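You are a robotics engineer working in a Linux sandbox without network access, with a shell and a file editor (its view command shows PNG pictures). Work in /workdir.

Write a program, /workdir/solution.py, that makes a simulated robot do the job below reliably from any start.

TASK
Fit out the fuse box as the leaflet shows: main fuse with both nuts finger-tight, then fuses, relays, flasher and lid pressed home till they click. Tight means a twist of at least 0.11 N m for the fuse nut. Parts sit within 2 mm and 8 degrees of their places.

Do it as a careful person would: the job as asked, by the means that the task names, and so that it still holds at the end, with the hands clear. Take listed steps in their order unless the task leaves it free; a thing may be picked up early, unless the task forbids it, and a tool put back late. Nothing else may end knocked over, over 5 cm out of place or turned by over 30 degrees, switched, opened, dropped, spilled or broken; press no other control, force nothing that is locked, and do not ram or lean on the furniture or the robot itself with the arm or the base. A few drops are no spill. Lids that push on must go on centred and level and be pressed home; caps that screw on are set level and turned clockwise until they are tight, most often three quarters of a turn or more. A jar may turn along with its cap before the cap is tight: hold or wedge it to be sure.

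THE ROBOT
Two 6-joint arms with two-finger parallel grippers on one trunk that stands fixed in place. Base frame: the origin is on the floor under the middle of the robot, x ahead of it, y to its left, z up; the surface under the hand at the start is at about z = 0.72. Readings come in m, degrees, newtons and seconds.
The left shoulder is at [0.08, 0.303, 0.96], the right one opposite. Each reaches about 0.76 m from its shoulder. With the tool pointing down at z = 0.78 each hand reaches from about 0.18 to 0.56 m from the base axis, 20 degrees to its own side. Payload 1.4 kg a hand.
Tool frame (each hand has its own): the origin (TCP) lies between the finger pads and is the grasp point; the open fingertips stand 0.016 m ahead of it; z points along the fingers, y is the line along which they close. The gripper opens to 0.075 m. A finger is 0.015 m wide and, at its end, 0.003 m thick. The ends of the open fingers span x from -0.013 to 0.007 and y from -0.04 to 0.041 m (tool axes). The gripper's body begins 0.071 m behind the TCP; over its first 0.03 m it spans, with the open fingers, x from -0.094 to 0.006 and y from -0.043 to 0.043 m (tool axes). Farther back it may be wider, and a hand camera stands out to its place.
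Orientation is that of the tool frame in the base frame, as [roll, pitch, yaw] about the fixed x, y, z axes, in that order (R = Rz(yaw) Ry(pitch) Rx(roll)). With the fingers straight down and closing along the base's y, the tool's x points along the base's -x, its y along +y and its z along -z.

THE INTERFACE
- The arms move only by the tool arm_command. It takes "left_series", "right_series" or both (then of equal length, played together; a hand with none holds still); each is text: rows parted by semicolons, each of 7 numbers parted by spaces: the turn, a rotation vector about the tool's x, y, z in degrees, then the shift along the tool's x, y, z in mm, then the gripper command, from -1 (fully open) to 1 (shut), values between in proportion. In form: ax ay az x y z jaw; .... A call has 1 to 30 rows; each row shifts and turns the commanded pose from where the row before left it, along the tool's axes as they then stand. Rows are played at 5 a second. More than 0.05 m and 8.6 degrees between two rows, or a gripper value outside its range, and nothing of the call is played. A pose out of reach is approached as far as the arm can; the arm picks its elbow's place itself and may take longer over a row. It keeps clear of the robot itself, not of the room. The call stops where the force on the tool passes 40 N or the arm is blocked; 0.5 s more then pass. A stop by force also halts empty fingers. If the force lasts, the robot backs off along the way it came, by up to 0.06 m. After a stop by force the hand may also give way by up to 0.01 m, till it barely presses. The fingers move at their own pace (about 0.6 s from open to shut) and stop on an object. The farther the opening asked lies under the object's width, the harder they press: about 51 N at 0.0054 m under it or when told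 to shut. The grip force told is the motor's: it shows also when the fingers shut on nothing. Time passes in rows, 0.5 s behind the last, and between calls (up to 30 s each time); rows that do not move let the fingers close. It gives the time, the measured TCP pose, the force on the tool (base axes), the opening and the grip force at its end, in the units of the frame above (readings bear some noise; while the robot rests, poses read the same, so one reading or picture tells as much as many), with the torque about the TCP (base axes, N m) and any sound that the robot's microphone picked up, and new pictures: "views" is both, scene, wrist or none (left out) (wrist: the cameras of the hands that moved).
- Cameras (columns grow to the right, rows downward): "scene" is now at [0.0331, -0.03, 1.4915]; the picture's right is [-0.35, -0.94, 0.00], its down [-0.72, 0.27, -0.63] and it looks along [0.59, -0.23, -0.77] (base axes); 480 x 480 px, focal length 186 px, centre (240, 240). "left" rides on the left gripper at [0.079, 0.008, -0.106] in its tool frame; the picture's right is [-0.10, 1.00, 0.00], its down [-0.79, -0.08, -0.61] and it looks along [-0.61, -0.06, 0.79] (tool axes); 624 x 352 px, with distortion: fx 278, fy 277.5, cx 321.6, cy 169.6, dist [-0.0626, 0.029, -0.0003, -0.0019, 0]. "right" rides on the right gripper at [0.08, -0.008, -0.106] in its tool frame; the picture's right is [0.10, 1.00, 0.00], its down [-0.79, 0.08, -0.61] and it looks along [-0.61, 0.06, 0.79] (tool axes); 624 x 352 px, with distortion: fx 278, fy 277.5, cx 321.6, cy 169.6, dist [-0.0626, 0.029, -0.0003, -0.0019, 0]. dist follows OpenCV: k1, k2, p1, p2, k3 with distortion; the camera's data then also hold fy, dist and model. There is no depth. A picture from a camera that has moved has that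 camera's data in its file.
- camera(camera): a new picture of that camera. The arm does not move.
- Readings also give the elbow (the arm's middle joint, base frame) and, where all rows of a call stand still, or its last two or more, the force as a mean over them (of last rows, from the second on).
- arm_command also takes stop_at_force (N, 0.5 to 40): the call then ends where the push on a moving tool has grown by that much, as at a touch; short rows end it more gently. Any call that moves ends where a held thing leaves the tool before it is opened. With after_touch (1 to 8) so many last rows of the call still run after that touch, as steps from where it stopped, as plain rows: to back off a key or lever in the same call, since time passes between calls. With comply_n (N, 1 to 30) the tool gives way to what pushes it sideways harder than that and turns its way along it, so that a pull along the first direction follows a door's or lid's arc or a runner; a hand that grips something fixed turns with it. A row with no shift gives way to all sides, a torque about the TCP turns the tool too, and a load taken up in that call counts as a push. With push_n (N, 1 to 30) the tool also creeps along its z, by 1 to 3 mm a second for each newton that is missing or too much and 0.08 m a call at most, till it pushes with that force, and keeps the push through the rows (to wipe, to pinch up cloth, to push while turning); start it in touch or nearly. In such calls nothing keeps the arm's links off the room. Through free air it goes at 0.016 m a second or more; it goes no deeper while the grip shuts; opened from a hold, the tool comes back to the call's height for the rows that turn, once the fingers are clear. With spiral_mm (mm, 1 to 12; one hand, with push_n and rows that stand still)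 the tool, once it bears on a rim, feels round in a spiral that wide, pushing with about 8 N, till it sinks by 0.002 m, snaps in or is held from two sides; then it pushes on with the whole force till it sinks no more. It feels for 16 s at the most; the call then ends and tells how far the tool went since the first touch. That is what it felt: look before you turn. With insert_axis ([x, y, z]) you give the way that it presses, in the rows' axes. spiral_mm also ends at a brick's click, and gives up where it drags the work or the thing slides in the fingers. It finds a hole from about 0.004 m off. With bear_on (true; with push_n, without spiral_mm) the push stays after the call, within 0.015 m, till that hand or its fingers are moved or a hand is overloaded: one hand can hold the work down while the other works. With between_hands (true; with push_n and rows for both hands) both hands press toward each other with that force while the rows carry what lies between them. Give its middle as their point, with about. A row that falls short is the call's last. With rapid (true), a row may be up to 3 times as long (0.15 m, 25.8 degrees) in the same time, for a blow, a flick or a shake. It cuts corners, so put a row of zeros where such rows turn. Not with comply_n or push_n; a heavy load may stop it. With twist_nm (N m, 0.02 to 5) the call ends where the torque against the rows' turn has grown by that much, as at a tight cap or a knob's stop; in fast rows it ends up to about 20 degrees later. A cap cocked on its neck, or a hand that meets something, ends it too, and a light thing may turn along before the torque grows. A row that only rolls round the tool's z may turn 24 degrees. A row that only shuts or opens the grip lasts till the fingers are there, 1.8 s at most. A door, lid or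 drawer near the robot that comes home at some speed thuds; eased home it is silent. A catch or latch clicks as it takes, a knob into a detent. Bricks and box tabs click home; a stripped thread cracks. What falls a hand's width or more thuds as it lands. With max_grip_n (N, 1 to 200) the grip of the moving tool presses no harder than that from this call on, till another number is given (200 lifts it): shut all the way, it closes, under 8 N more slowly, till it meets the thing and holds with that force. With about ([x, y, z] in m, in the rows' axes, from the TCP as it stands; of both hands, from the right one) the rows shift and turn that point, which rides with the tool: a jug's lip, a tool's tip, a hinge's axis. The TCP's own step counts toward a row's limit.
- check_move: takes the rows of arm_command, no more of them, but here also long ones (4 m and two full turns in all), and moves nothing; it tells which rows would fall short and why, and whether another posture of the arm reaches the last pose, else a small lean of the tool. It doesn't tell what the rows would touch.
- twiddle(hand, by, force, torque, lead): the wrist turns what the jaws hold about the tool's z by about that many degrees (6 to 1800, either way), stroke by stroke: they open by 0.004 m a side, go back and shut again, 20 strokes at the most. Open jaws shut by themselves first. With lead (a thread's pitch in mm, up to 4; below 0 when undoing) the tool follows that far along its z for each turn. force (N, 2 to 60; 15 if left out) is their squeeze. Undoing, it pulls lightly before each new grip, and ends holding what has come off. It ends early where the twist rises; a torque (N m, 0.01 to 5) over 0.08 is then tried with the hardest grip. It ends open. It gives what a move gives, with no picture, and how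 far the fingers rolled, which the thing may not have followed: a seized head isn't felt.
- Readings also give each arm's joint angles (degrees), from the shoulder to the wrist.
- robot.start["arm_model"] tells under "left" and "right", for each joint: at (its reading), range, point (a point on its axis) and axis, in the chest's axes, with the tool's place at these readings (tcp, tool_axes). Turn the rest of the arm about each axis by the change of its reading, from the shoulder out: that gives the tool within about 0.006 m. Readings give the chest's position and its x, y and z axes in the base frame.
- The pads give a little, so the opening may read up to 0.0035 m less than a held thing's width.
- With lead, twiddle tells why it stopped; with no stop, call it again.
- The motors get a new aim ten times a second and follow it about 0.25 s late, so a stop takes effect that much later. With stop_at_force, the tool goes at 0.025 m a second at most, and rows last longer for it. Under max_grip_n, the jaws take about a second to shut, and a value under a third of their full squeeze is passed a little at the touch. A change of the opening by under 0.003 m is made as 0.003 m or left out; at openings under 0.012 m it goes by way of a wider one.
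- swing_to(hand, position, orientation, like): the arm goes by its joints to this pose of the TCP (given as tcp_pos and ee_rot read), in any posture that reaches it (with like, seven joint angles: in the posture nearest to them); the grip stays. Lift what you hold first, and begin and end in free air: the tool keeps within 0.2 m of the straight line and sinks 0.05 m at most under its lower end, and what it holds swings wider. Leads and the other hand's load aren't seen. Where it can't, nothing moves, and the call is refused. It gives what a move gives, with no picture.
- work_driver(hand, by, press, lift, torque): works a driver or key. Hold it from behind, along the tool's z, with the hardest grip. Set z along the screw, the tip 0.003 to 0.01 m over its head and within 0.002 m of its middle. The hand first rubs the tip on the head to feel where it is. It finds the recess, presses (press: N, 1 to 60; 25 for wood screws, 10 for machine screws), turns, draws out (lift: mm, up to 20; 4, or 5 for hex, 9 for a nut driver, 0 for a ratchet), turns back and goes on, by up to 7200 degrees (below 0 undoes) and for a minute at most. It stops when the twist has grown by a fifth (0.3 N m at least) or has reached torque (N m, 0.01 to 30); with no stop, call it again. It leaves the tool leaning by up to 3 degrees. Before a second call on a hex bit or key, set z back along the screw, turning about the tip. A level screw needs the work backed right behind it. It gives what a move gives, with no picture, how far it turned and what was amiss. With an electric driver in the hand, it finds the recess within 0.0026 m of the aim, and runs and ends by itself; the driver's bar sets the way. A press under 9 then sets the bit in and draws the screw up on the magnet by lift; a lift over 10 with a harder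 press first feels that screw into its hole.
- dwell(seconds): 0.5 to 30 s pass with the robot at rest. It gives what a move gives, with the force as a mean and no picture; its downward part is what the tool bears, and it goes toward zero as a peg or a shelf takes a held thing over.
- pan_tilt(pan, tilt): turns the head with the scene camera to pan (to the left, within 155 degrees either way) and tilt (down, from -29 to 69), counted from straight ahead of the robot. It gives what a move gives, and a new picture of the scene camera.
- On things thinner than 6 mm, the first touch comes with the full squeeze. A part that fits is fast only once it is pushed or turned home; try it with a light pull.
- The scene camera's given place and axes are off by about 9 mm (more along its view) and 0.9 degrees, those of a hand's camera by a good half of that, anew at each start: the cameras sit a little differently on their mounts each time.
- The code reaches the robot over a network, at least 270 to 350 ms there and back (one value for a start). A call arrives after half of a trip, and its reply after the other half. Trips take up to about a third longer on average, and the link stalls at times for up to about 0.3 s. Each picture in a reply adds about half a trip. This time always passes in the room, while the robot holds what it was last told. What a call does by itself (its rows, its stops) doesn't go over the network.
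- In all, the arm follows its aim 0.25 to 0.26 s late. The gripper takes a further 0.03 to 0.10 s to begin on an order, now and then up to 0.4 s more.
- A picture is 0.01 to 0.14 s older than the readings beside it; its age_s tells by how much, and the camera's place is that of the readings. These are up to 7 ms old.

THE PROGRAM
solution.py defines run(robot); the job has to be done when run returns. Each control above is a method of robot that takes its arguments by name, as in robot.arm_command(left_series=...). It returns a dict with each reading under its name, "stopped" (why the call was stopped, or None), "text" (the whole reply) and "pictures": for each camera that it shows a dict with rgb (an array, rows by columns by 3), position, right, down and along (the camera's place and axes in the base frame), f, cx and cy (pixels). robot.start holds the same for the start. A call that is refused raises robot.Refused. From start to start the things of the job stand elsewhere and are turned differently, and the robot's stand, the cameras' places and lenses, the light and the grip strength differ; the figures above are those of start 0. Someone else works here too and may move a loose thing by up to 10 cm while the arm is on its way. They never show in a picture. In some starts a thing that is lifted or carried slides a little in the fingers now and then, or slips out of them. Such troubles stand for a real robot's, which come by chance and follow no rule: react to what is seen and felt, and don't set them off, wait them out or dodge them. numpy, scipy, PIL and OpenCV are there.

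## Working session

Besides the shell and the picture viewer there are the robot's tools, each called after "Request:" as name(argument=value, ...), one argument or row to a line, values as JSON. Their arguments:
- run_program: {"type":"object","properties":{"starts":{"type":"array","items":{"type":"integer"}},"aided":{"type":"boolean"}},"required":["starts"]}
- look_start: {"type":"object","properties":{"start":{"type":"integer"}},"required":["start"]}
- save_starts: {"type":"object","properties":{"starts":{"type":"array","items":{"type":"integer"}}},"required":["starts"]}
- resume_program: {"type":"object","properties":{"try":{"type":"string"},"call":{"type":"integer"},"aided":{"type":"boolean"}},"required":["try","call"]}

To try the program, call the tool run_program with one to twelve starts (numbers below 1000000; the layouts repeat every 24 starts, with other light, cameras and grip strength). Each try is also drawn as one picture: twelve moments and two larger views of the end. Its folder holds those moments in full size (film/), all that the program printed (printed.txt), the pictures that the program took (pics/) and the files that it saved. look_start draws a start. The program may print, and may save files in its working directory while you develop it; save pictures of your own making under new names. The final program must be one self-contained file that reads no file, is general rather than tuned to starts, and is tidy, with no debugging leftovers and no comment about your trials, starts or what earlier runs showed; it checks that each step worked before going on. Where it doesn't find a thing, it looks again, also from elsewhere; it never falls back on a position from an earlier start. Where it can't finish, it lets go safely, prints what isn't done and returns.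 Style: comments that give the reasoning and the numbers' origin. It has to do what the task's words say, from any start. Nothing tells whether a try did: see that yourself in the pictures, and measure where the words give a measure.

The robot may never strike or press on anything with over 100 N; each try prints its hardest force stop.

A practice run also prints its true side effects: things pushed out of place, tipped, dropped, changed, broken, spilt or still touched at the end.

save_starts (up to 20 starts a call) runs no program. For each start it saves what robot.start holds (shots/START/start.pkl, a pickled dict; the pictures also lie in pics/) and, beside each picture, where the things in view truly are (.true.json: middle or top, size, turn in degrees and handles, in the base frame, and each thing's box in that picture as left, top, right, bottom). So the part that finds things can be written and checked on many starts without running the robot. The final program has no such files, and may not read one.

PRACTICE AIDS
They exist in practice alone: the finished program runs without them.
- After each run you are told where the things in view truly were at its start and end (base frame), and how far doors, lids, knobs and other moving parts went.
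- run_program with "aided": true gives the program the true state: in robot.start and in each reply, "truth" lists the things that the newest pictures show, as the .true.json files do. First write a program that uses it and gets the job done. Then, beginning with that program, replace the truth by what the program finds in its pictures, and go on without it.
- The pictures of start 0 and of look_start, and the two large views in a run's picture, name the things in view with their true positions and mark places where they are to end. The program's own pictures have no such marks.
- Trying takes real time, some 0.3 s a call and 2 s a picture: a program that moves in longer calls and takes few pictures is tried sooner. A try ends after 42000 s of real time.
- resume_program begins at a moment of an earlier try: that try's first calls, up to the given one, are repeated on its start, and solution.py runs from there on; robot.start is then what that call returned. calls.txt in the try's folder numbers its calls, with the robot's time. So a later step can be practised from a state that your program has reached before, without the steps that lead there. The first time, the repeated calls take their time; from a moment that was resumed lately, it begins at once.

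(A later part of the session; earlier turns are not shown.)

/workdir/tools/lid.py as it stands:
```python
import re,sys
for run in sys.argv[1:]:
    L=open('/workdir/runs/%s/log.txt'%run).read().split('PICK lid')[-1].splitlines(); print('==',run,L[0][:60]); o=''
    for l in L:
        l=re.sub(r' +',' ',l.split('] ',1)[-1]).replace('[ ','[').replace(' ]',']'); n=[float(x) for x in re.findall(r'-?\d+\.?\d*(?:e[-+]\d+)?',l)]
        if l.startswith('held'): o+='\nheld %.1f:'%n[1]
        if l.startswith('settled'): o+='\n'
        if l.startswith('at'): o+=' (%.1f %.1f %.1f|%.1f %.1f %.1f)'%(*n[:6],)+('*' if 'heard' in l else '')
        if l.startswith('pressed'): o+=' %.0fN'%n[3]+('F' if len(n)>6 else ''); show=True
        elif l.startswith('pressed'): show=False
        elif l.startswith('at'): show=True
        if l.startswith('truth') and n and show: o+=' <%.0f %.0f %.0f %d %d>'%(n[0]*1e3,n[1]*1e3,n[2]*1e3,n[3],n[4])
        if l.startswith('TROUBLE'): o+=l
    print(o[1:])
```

```bash
cd /workdir && wc -l src/* && ls runs | tail -12
```

```text
    60 src/dbg.py
   194 src/s1_geom.py
    74 src/s1h_shape.py
   365 src/s2_arm.py
   147 src/s3_box.py
   152 src/s3k_kinds.py
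    49 src/s4_cal.py
   237 src/s4v_vision.py
   215 src/s5_room.py
   264 src/s6_find.py
   235 src/s7_plan.py
   163 src/s8_work.py
   295 src/s9_fit.py
  2450 total
037_start12
038_start10
038_start11
038_start12
038_start19
039_start10
039_start11
039_start12
039_start19
040_start10
040_start12
040_start19
```

```bash
cd /workdir && python3 tools/lid.py 040_start{10,12,19} | cut -c1-200 | head -120
```

```text
== 040_start10  left [0. 0. 1.] [ 0. -1.  0.] 30 0 0.0115 0.0660


held -0.7:
 (-1.3 4.6 6.4|0.4 0.7 0.2)
 (-3.9 4.3 8.2|-2.5 -2.2 0.3) (1.1 -0.1 7.3|-3.3 -3.2 -0.3) (2.6 -1.4 2.3|-0.1 -0.5 -0.7) (2.4 -1.5 2.4|-0.0 -0.5 -0.7) 5N (1.3 -1.0 1.0|-0.0 -0.4 -0.8) 11N (0.9 -0.9 0.4|0.0 -0.2 -0.6) 17N (0.4 -0.7 
== 040_start12  left [0. 0. 1.] [ 0. -1.  0.] 48 0 0.0115 0.0660


held -0.4:
 (-1.8 4.0 4.0|0.3 0.9 -0.1) <598 -32 777 -110 0>
 (-4.0 5.9 10.2|-2.2 -2.7 0.3)
== 040_start19  right [0. 0. 1.] [0. 1. 0.] 20 0 0.0115 0.0660


held -0.3:
 (-0.0 2.3 5.4|-0.1 0.5 -0.1) <530 -73 777 80 1>
 (-6.7 1.7 8.0|-3.2 -2.2 -0.0) <522 -70 780 80 4> (1.5 -0.1 5.2|-2.8 -3.2 -0.3) <528 -74 777 79 3> (1.6 -0.1 1.5|-0.4 -0.5 -0.4) <529 -75 773 80 2> (1.7 0.1 1.1|-0.1 -0.5 -0.1) <529 -75 773 80 1> 6N (
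```

```bash
cd /workdir && cat src/s9_fit.py
```

```text
# ---------------------------------------------------------------- fitting

PROBES = 12
FORCES = (5.0, 12.0, 20.0, 27.0, 32.0)        # push fits go home at 5 to 25 N; the arm stops at 40
LID_TILT = 4 * DEG     # one corner can be right down while the others are still clear of the box
NUT_GRIP = 30.0        # with this squeeze the fingers slip over a nut's corners at 0.2 N m or more


def say(trouble):
    import traceback; return log('TROUBLE', trouble, '' if isinstance(trouble, Trouble) else traceback.format_exc())  #DBG
    print("Trouble: %s." % trouble)


def next_probe(missed):
    """The likeliest place of a slot, given the places where the part did not go in.  The aim is good
    to about 1.3 mm, and a slot takes a part from about 1 mm off."""
    cells = grid(*[np.arange(-5, 5.1, 0.25) * MM] * 2)
    belief = (1 + ((cells / MM / (3.0, 2.0, 1.0)) ** 2).sum(-1)) ** -3        # the fingers centre it along y
    for place in missed:
        belief *= 1 - 0.9 * np.exp(-(((cells - place)[..., :2] / MM) ** 4).sum(-1))
    return cells.reshape(-1, 3)[cv2.blur(belief, (7, 7)).argmax()]


class Fitter(Handler):
    def offset(self, hand, seat):
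        """How far the held part's foot is from its place, by the box's marks."""
        view, foot = self.look(hand), hand.load.kind.foot
        hand.check_load()
        P = inv(self.box_in(view)) @ view.tool @ hand.grip
        log('at', (apply(P, foot) - apply(seat, foot)) / MM, rotvec(P[:3, :3] @ seat[:3, :3].T) / DEG, hand.force, hand.heard); shot(view, [(hand.load.kind.shape, view.tool @ hand.grip)], 'at')  #DBG
        return apply(P, foot) - apply(seat, foot)

    def set_down(self, hand, seat, aim, margin):
        """Steers the held part by the box's marks to `margin` above the box, `aim` off its seat, and
        lowers it until it touches.  Returns where it has got to."""
        kind = hand.load.kind
        foot = apply(hand.grip, kind.foot)
        way, above = hand.lever(foot)[1], pose(aim + kind.entry * UP) @ seat @ inv(hand.grip)
        hand.go(shift(z=margin + 2 * MM) @ hand.box @ above, learn=False)
        hand.rebase()
        hand.settle(lambda view: pose(way / way[2] * margin) @ self.box_in(view) @ above, foot, margin / 4, scale=(1, 1, 0.5))
        hand.dip(1.3 * margin, 2.0)
        return self.offset(hand, seat)

    def gauge(self, hand, height):
        """The held part stands on the box, and so should be at its height of entry.  One camera cannot tell
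        how far along its line of sight the part is, so that is where the error lies.  Returns the correction."""
        ray = hand.grip[:3, 3] - hand.eye[:3, 3]
        ray *= np.clip(hand.load.kind.entry - height, -5 * MM, 5 * MM) / (hand.tool()[2, :3] @ ray)
        hand.grip[:3, 3] += ray
        log('gauge %.1f' % ((hand.load.kind.entry - height) / MM), hand.grip[:3, 3] / MM)  #DBG
        return (inv(hand.box) @ hand.tool())[:3, :3] @ ray

    def push_in(self, hand, seat, height):
        """Presses the held part down for as long as it gives way.  Returns whether it went home, and its height."""
        kind = hand.load.kind
        loose, rest = kind.name in ("main", "nut"), THREAD * (kind.name == "nut")
        for force in (3.0, 3.0, 5.0, 5.0, 8.0) if loose else FORCES:
            if force > (3 if loose else 12) and height > kind.entry - 1.2 * MM:        # it has not found its slot
                break
            hand.press(shift(z=-np.clip(height - rest, 0, 3 * MM)) @ hand.tool(), apply(hand.grip, kind.foot), -force * UP)
            log('pressed', force, hand.force)  #DBG
            hand.ease()
            height = self.offset(hand, seat)[2]
            if height < rest + 1.5 * MM if loose else hand.clicked():
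                return True, height
        return loose and height < rest + 0.35 * (kind.entry - rest), height

    def insert(self, hand, seat):
        """Feels for the held part's slot and presses it home, or sets it on its studs."""
        part, kind = hand.load, hand.load.kind
        if not kind.flat:        # a handover leaves some 2 mm of doubt: set it down beside its slot first
            self.gauge(hand, self.set_down(hand, seat, -3.7 * MM * Y, 4.5 * MM)[2])
        missed, drift = [], np.zeros(3)
        for probe in range(1, PROBES + 1):
            aim = next_probe(missed) - drift
            landed = self.set_down(hand, seat, aim, 2 * MM)
            home, height = self.push_in(hand, seat, landed[2])
            if home:
                return hand.set_opening(hand.opening + RELEASE)
            if height < 0.3 * kind.entry:
                raise Trouble("the %s did not click" % part.name)
            drift += ((landed - aim) * (1, 1, 0) - drift) / (probe + 1)
            correction = self.gauge(hand, height)
            missed = [place + correction for place in missed + [landed]]
            if probe % 4 == 0:
                before = hand.grip[:3, 3].copy()
                self.hover(hand, seat)
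                missed *= bool(np.linalg.norm(hand.grip[:3, 3] - before) < 1.5 * MM)
        raise Trouble("the %s did not go in" % part.name)

    def hook(self, hand, seat, corner):
        """Lowers one corner of the tilted lid beside the box's raised top, draws it against that, and lays
        the lid level.  Returns its height."""
        pivot, inward = np.r_[BOX_HALF, 0] * corner, unit(self.box[:3, :3] @ -corner)
        tilted = pose(pivot, rot(unit(np.cross(UP, corner)) * LID_TILT)) @ pose(-pivot) @ seat @ inv(hand.grip)
        above, rim = pose((4 * corner + 9 * UP) * MM) @ tilted, apply(inv(tilted), pivot)
        hand.go(shift(z=0.012) @ hand.tool(), learn=False)
        hand.go(hand.box @ above)
        hand.rebase()
        hand.settle(lambda view: self.box_in(view) @ above, rim, 1 * MM, scale=(1, 1, 0.5))
        hand.press(shift(z=-9 * MM) @ hand.tool(), rim, -1.0 * UP)
        self.offset(hand, seat)  #DBG
        hand.press(hand.box @ tilted, rim, 4.0 * inward - 1.0 * UP, onward=True)
        self.offset(hand, seat)  #DBG
        hand.press(hand.box @ seat @ inv(hand.grip), apply(hand.grip, hand.load.kind.foot), 5.0 * inward - 5.0 * UP, onward=True)
        self.offset(hand, seat)  #DBG
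        hand.ease()
        return self.offset(hand, seat)[2]

    def cover(self, hand, seat):
        """The lid fits round the box's top more closely than the arm can aim, so the top has to guide it."""
        self.gauge(hand, self.set_down(hand, seat, 3 * MM * Y, 4.5 * MM)[2])
        for corner in np.array([(-1, 1, 0), (1, -1, 0), (-1, -1, 0), (1, 1, 0)] * 2):
            home, height = self.push_in(hand, seat, self.hook(hand, seat, corner))
            if home or height < 0.5 * hand.load.kind.entry:
                width, T = hand.opening, hand.tool()
                hand.set_opening(width + 2 * RELEASE)
                for force in FORCES:        # the grip may have held it askew: the fingertips press beside the handle
                    if not hand.clicked():
                        hand.press(shift(z=-4 * MM) @ T, (0, 0, TIP), -force * UP)
                        log('pressed', force, hand.force, (hand.tool() - T)[:3, 3] / MM, hand.heard)  #DBG
                        hand.ease()
                if hand.clicked():
                    return
                hand.go(shift(z=2 * MM) @ T, learn=False)
                hand.settle(T, within=1 * MM)
                if not self.shut(hand, width + 1 * MM):
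                    break
        raise Trouble("the lid did not click")

    def hover(self, hand, seat):
        T = shift(z=hand.load.kind.hover) @ self.box @ seat @ inv(hand.grip)
        if np.linalg.norm((T - hand.tool())[:2, 3]) < 0.01:
            hand.go(T, learn=False)
        self.in_hand(hand, T)

    def place(self, hand):
        """Takes the held part to its seat and fits it."""
        part, kind = hand.load, hand.load.kind
        seat = self.seating(hand, part, inv(hand.grip), hand.opening)[1]
        if seat is None:
            raise Trouble("the %s is badly held" % part.name)
        self.hover(hand, seat)
        hand.box, hand.heard = self.box, ""
        checkpoint(self, 'above ' + part.name)  #DBG
        (self.cover if kind.name == "lid" else self.insert)(hand, seat)
        hand.load, part.T, part.fitted = None, self.box @ shift(z=THREAD * (kind.name == "nut")) @ seat, True
        self.withdraw(hand, 0.03)
        shot(hand.view(), [(kind.shape, part.T)], 'done')  #DBG

    def turn_nut(self, hand, path, step):
        """Grips the nut at the first pose and turns it to the last, `step` poses at a time.  Returns the
        poses passed, and whether it held still, so that its corners began to prise the fingers open."""
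        hand.settle(shift(z=0.6 * NUT_LIFT) @ path[0], within=1.5 * MM)
        hand.settle(lambda view: self.box_in(view) @ inv(self.box) @ path[0], within=0.9 * MM)
        hand.jaw = 1.0
        hand.play([hand.command] * 4, max_grip_n=NUT_GRIP)
        if not 10.5 * MM < hand.opening < 15.5 * MM:
            raise Trouble("the fingers missed the nut")
        least, clockwise = hand.opening, np.sign(hand.solve(path[-1])[5] - hand.q[5])
        for k in range(1, len(path), step):
            postures = [hand.solve(T) for T in path[k:k + step]]
            hand.follow(postures, learn=False, push=2.0)
            least, lag = min(least, hand.opening), (postures[-1][5] - hand.q[5]) * clockwise
            log('  turn', k * 5, '%.4f' % hand.opening, '%.2f' % (lag / DEG), hand.force, hand.heard)  #DBG
            if hand.opening > least + 0.6 * MM and lag > 0.7 * DEG:
                return path[:k + step], True
        return path, False

    def screw(self, part):
        """Runs a nut down its stud, stroke by stroke, until it has twice in a row withstood the fingers."""
        hand, held = self.fitting_grips(part)[0][1], 0
        hand.box = self.box
        hand.set_opening(NUT_OPENING)
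        while held < 2:
            if part.turned > 11 * 2 * np.pi:
                raise Trouble("the %s does not tighten" % part.name)
            height = max(0.0, THREAD - PITCH * part.turned / (2 * np.pi))
            part.T = self.box @ shift(z=height) @ part.seat
            path = self.stroke(hand, part, height)
            if path is None:
                raise Trouble("the %s cannot be turned" % part.name)
            log('stroke %.0f' % (part.turned / DEG), len(path) * 5 - 5, hand.solve(path[0]) / DEG, hand.solve(path[-1]) / DEG)  #DBG
            self.travel(hand, hand.solve(shift(z=NUT_LIFT) @ path[0]))
            path, stuck = self.turn_nut(hand, path, 3 if height < 1.5 * MM else 12)
            held = held + 1 if stuck else 0
            part.turned += 0 if stuck else max(1, round((len(path) - 1) / 12)) * 60 * DEG
            hand.set_opening(NUT_OPENING)
            hand.follow([hand.solve(shift(z=NUT_LIFT) @ T) for T in [path[-1], *path[:0:-3], path[0]]])
        hand.play([hand.command], max_grip_n=200)
        part.T = self.box @ part.seat
        self.withdraw(hand, 0.02)

    def recover(self):
        """After a mishap: hands clear, and what they hold back on the bench."""
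        for hand in self.hands:
            hand.play([hand.q.copy()], max_grip_n=200)
            if hand.load is not None:
                hand.load.T = hand.tool() @ hand.grip
            if not hand.holding():
                if hand.load is not None:
                    hand.load.T[2, 3], hand.load = self.bench, None
                hand.set_opening(hand.opening + RELEASE * (hand.jaw == 1))
        for hand in sorted(self.hands, key=lambda hand: hand.load is not None):
            if self.room(hand, hand.tool())[0] < 0.015:
                self.withdraw(hand)
            elif np.linalg.norm((hand.tool() - self.other(hand).tool())[:3, 3]) < 0.06:
                hand.go(hand.tool() @ shift(z=-0.05))
        for hand in self.hands:
            if hand.load is not None:
                self.put_down(hand, self.fitting_grips(hand.load))

    def persist(self, step, part, tries):
        """Takes a step with a part; after a mishap it looks for the part and tries anew."""
        for attempt in range(tries):
            try:
                if attempt or any(hand.load for hand in self.hands):
                    self.recover()
                if not part.fitted and (attempt or part.T is None):
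                    self.search_again(part)
                if part.T is None:
                    print("The %s was not found." % part.name)
                    break
                return step(part)
            except (Trouble, self.robot.Refused, ValueError, IndexError) as trouble:
                say(trouble)
                checkpoint(self, 'trouble')  #DBG
        self.clear_hands()

    def clear_hands(self):
        for _ in range(3):
            try:
                self.recover()
                for hand in sorted(self.hands, key=lambda hand: -abs(hand.tool()[1, 3])):
                    self.park(hand)
                return
            except (Trouble, self.robot.Refused) as trouble:
                say(trouble)

    def gather(self, part):
        """Moves a part nearer now if the ones that are fitted before it would stand in the way."""
        for limit in (AWKWARD, AWKWARD, np.inf):
            later = copy.copy(self)
            later.parts = [copy.copy(other) for other in self.parts[:self.parts.index(part)]] + self.parts[self.parts.index(part):]
            for other in later.parts[:self.parts.index(part)]:
                other.T = self.box @ other.seat
            if apply(inv(self.box), part.T[:3, 3])[0] < 0 or any(option[0] < AWKWARD for option in later.fetches(part)):
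                return
            self.improve(part, self.fitting_grips(part), limit)

    def fit(self, part):
        if not part.fitted:
            self.place(self.bring(part))
        if part.kind.name == "nut":
            self.screw(part)
        part.done = True
        log('RESULT', part.name); checkpoint(self, 'done ' + part.name)  #DBG

    def prepare(self):
        for hand in self.hands:
            self.park(hand)
        self.find_box()
        for hand in self.nearest_first(self.box[:3, 3]):
            self.study_box(hand)
        checkpoint(self, 'calibrated')  #DBG
        self.search(self.parts)
        checkpoint(self, 'found')  #DBG

    def fit_all(self):
        """Follows the leaflet.  Nuts go only onto the main fuse, and the lid only onto a finished box."""
        main, lid = self.parts[0], self.parts[-1]
        for part in self.parts[1:-1]:
            if part.T is not None and not part.fitted:
                self.persist(self.gather, part, 2)
        checkpoint(self, 'gathered')  #DBG
        for part in 2 * self.parts:
            before = self.parts[:-1] if part is lid else [main] * (part.kind.name == "nut")
            if not part.done and all(other.done for other in before):
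                self.persist(self.fit, part, 5)


def run(robot):
    fitter = Fitter(robot)
    try:
        fitter.prepare()
        fitter.fit_all()
    except (Trouble, robot.Refused) as trouble:
        say(trouble)
    if fitter.box is not None:
        fitter.clear_hands()
    missing = [part.name for part in fitter.parts if not part.done]
    print("Not done: " + ", ".join(missing) if missing else "The fuse box is fitted out.")
```

```bash
cd /workdir && cat src/s8_work.py
```

```text
# ---------------------------------------------------------------- handling

DRAG_PUSH = 4.0         # N; well over what the joints' friction makes uncertain
AWKWARD = 5.0           # a grip that costs more than this is a last resort


class Handler(Planner):
    def shut(self, hand, width):
        """Closes the fingers; tells whether they hold something of this width.  The pads give by up to 3.5 mm."""
        hand.jaw = 1.0
        hand.play([hand.command] * 3)
        log('shut', hand.side, hand.opening, '%.4f' % width)  #DBG
        return width - 3.5 * MM < hand.opening < width + 2 * MM

    def lower(self, hand, T, within=0.5 * MM):
        """Brings the fingers down until they or their load touch, at about the pose T."""
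        way = hand.lever((0, 0, TIP))[1]
        hand.settle(pose(way / way[2] * 2 * MM) @ T, within=within, scale=(1, 1, 0.5))
        hand.dip(2 * MM, 1.2)

    def withdraw(self, hand, distance=0.04):
        """Straight up at first, to get clear of the neighbours; a stretched arm has to draw in as well."""
        start = hand.tool()
        for rise in (0.4 * distance, 0.15 * distance, 0.0):
            corner, end = shift(z=rise) @ start, backed(shift(z=rise) @ start, distance - rise)
            if not np.isnan(hand.postures(np.array([corner, end]), STRETCHED - 3 * DEG, 1.5 * DEG)).any():
                return hand.follow(hand.line(corner) + hand.line(end, start=hand.solve(corner, STRETCHED - 4 * DEG, DEG)))
        hand.follow(hand.arc(hand.q + np.array([0, -6, 6, 0, 0, 0]) * DEG))        # the shoulder up, the elbow in

    def approach(self, hand, part, G):
        """Brings the hand to 35 mm from the pose G in the part's frame, and makes sure that the part is there."""
        self.travel(hand, hand.solve(backed(part.T @ G, 0.035)))
        if not self.locate(part, self.look(hand)) and not part.doubted:
            part.doubted = True        # if it is found here again, it was only glare
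            raise Trouble("the %s is not where it was" % part.name)

    def close_in(self, hand, part, G):
        hand.go(backed(part.T @ G, 8 * MM))
        hand.settle(backed(part.T @ G, 8 * MM), within=1.5 * MM)
        self.locate(part, self.look(hand), read=False)

    def drag(self, part, hand, G, move):
        log('DRAG', part.name, hand.side, move / MM, hand.solve(part.T @ G) / DEG, (part.T @ G)[2, :3])  #DBG
        hand.set_opening(0.0)
        start = part.T
        self.approach(hand, part, G)
        G = inv(part.T) @ pose((part.T - start)[:3, 3]) @ start @ G        # how it is turned does not matter
        self.close_in(hand, part, G)
        self.lower(hand, part.T @ G, 1 * MM)
        hand.follow(hand.line(pose(move) @ hand.tool(), 5 * MM), learn=False, push=DRAG_PUSH)
        log('dragged', hand.force); shot(hand.view(), [(part.kind.shape, pose(move) @ part.T)], 'dragged', size=150)  #DBG
        part.T = pose(move) @ part.T
        self.withdraw(hand)
        self.search_again(part)

    def pick(self, hand, part, grip, opening, twist=0.0):
        log('PICK', part.name, hand.side, grip.up, grip.G[:3, 1], '%.0f %.0f' % (grip.lean / DEG, twist / DEG), '%.4f %.4f' % (grip.depth, opening))  #DBG
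        hand.set_opening(opening)
        G = pose(R=rot(grip.up * twist)) @ grip.G
        planned = part.T @ G
        self.approach(hand, part, G)
        if part.kind.name == "flasher" and abs(grip.up[2]) < 0.5:        # it may have rolled, which does not matter to the grip
            roll = turn(z=heading(part.kind.up(part.T)) - heading(grip.up))
            G, grip = roll @ G, Grip(part.kind, roll[:3, :3] @ grip.up, roll[:3, :3] @ grip.G[:3, 1], grip.lean, grip.depth, grip.out)
        if (np.abs(between(planned, part.T @ G)) > np.array([15, 15, 15, 30, 30, 30]) * U6).any():
            raise Trouble("the %s lies otherwise than it seemed" % part.name)
        self.close_in(hand, part, G)
        if grip.touch:
            self.lower(hand, part.T @ G)
        else:
            hand.settle(part.T @ G, scale=(1, 1, 0.7))
        if not self.shut(hand, grip.width):
            hand.set_opening(opening)
            raise Trouble("the fingers missed the " + part.name)
        grasp = inv(hand.tool()) @ part.T @ pose(R=rot(grip.up * twist))
        hand.load, hand.grip, part.doubted = part, inv(grip.G), False
        hand.grip[:3, :3] = rot(rotvec(grasp[:3, :3] @ hand.grip[:3, :3].T) * Y) @ hand.grip[:3, :3]        # the pads square the rest
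        hand.grip[0, 3] = grasp[0, 3]
        if not grip.touch:
            hand.grip[2, 3] = grasp[2, 3]
        self.withdraw(hand)
        hand.check_load()

    def lay(self, hand, P):
        part, T = hand.load, P @ inv(hand.grip)
        log('LAY', part.name, P[:3, 3], part.kind.up(P))  #DBG
        self.travel(hand, hand.solve(shift(z=0.03) @ T))
        hand.go(shift(z=4 * MM) @ T)
        hand.check_load()
        self.lower(hand, T, 1.2 * MM)
        part.T = pose((hand.tool() @ hand.grip - P)[:3, 3] * (1, 1, 0)) @ P
        hand.set_opening(hand.opening + 0.012)
        hand.load = None
        self.withdraw(hand)

    def hand_over(self, giver, fitting):
        taker, part = self.other(giver), giver.load
        P, grip = self.meeting(giver, taker, fitting)
        if P is None:
            raise Trouble("no handover was found for the " + part.name)
        log('MEET', P[:3, 3], (P @ inv(giver.grip))[:3, 2], (P @ grip.G)[:3, 2], grip.G[:3, 1], '%.0f' % (grip.lean / DEG))  #DBG
        self.in_hand(giver, P @ inv(giver.grip))
        taker.set_opening(grip.width + 0.01)
        P = giver.tool() @ giver.grip
        self.travel(taker, taker.solve(P @ grip.G @ shift(z=-0.05)), alone=False)
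        taker.go(P @ grip.G @ shift(z=-0.02))
        taker.settle(P @ grip.G @ shift(z=-0.02), within=1.5 * MM)
        view = self.look(taker)
        Q = read_print(part.kind, self.trace_held(part.kind, P, [view], 4, 1), [view])
        if np.linalg.norm(between(P, Q)[3:]) > 30 * DEG:
            giver.grip = inv(giver.tool()) @ Q
            raise Trouble("the %s is held the wrong way round" % part.name)
        taker.go(Q @ grip.G @ shift(z=-3 * MM))
        taker.settle(Q @ grip.G)
        if not self.shut(taker, grip.width):
            taker.set_opening(grip.width + 0.01)
            raise Trouble("the %s hand missed the %s" % (taker.side, part.name))
        giver.set_opening(giver.opening + 0.012)
        taker.play([taker.command])
        taker.load, taker.grip, giver.load = part, inv(grip.G), None
        taker.grip[[0, 2], 3] = (inv(taker.tool()) @ Q)[[0, 2], 3]
        giver.go(giver.tool() @ shift(z=-0.05))
        taker.check_load()

    def improve(self, part, fitting, limit):
        """Lifts a part to a better place; drags it if the best grip costs more than `limit`."""
        options, fetches = [], self.fetches(part)
        dragging = None if fetches and fetches[0][0] < limit else self.dragging(part)
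        if dragging is not None:
            return self.drag(part, *dragging)
        for hand in self.hands:
            for cost, _, grip, twist, opening in [option for option in fetches if option[1] is hand][:4]:
                options.append((cost + self.staging(part, hand, grip.G, fitting)[0], hand, grip, opening, twist))
        if not options:
            raise Trouble("no grip can lift the " + part.name)
        _, hand, grip, opening, twist = min(options, key=lambda option: option[0])
        self.pick(hand, part, grip, opening, twist)
        self.put_down(hand, fitting)

    def bring(self, part):
        """Gets the part into a hand that can fit it."""
        for slack, limit in [(0.7, AWKWARD)] * 3 + [(2.0, np.inf)] * 3:
            fitting = self.fitting_grips(part, slack)
            if not fitting:
                raise Trouble("no grip can fit the " + part.name)
            way = self.direct(part, fitting)
            if way is not None:
                hand, grip, opening = way
                self.pick(hand, part, grip, opening)
                if grip.up[2] > 0.5:
                    return hand
                self.hand_over(hand, self.fitting_grips(part, slack + 0.5))
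                return self.other(hand)
            self.improve(part, fitting, limit)
        raise Trouble("the %s could not be brought to its seat" % part.name)

    def put_down(self, hand, fitting):
        P = self.staging(hand.load, hand, inv(hand.grip), fitting)[1]
        if P is None:
            raise Trouble("there is no place for the " + hand.load.name)
        self.lay(hand, P)
```

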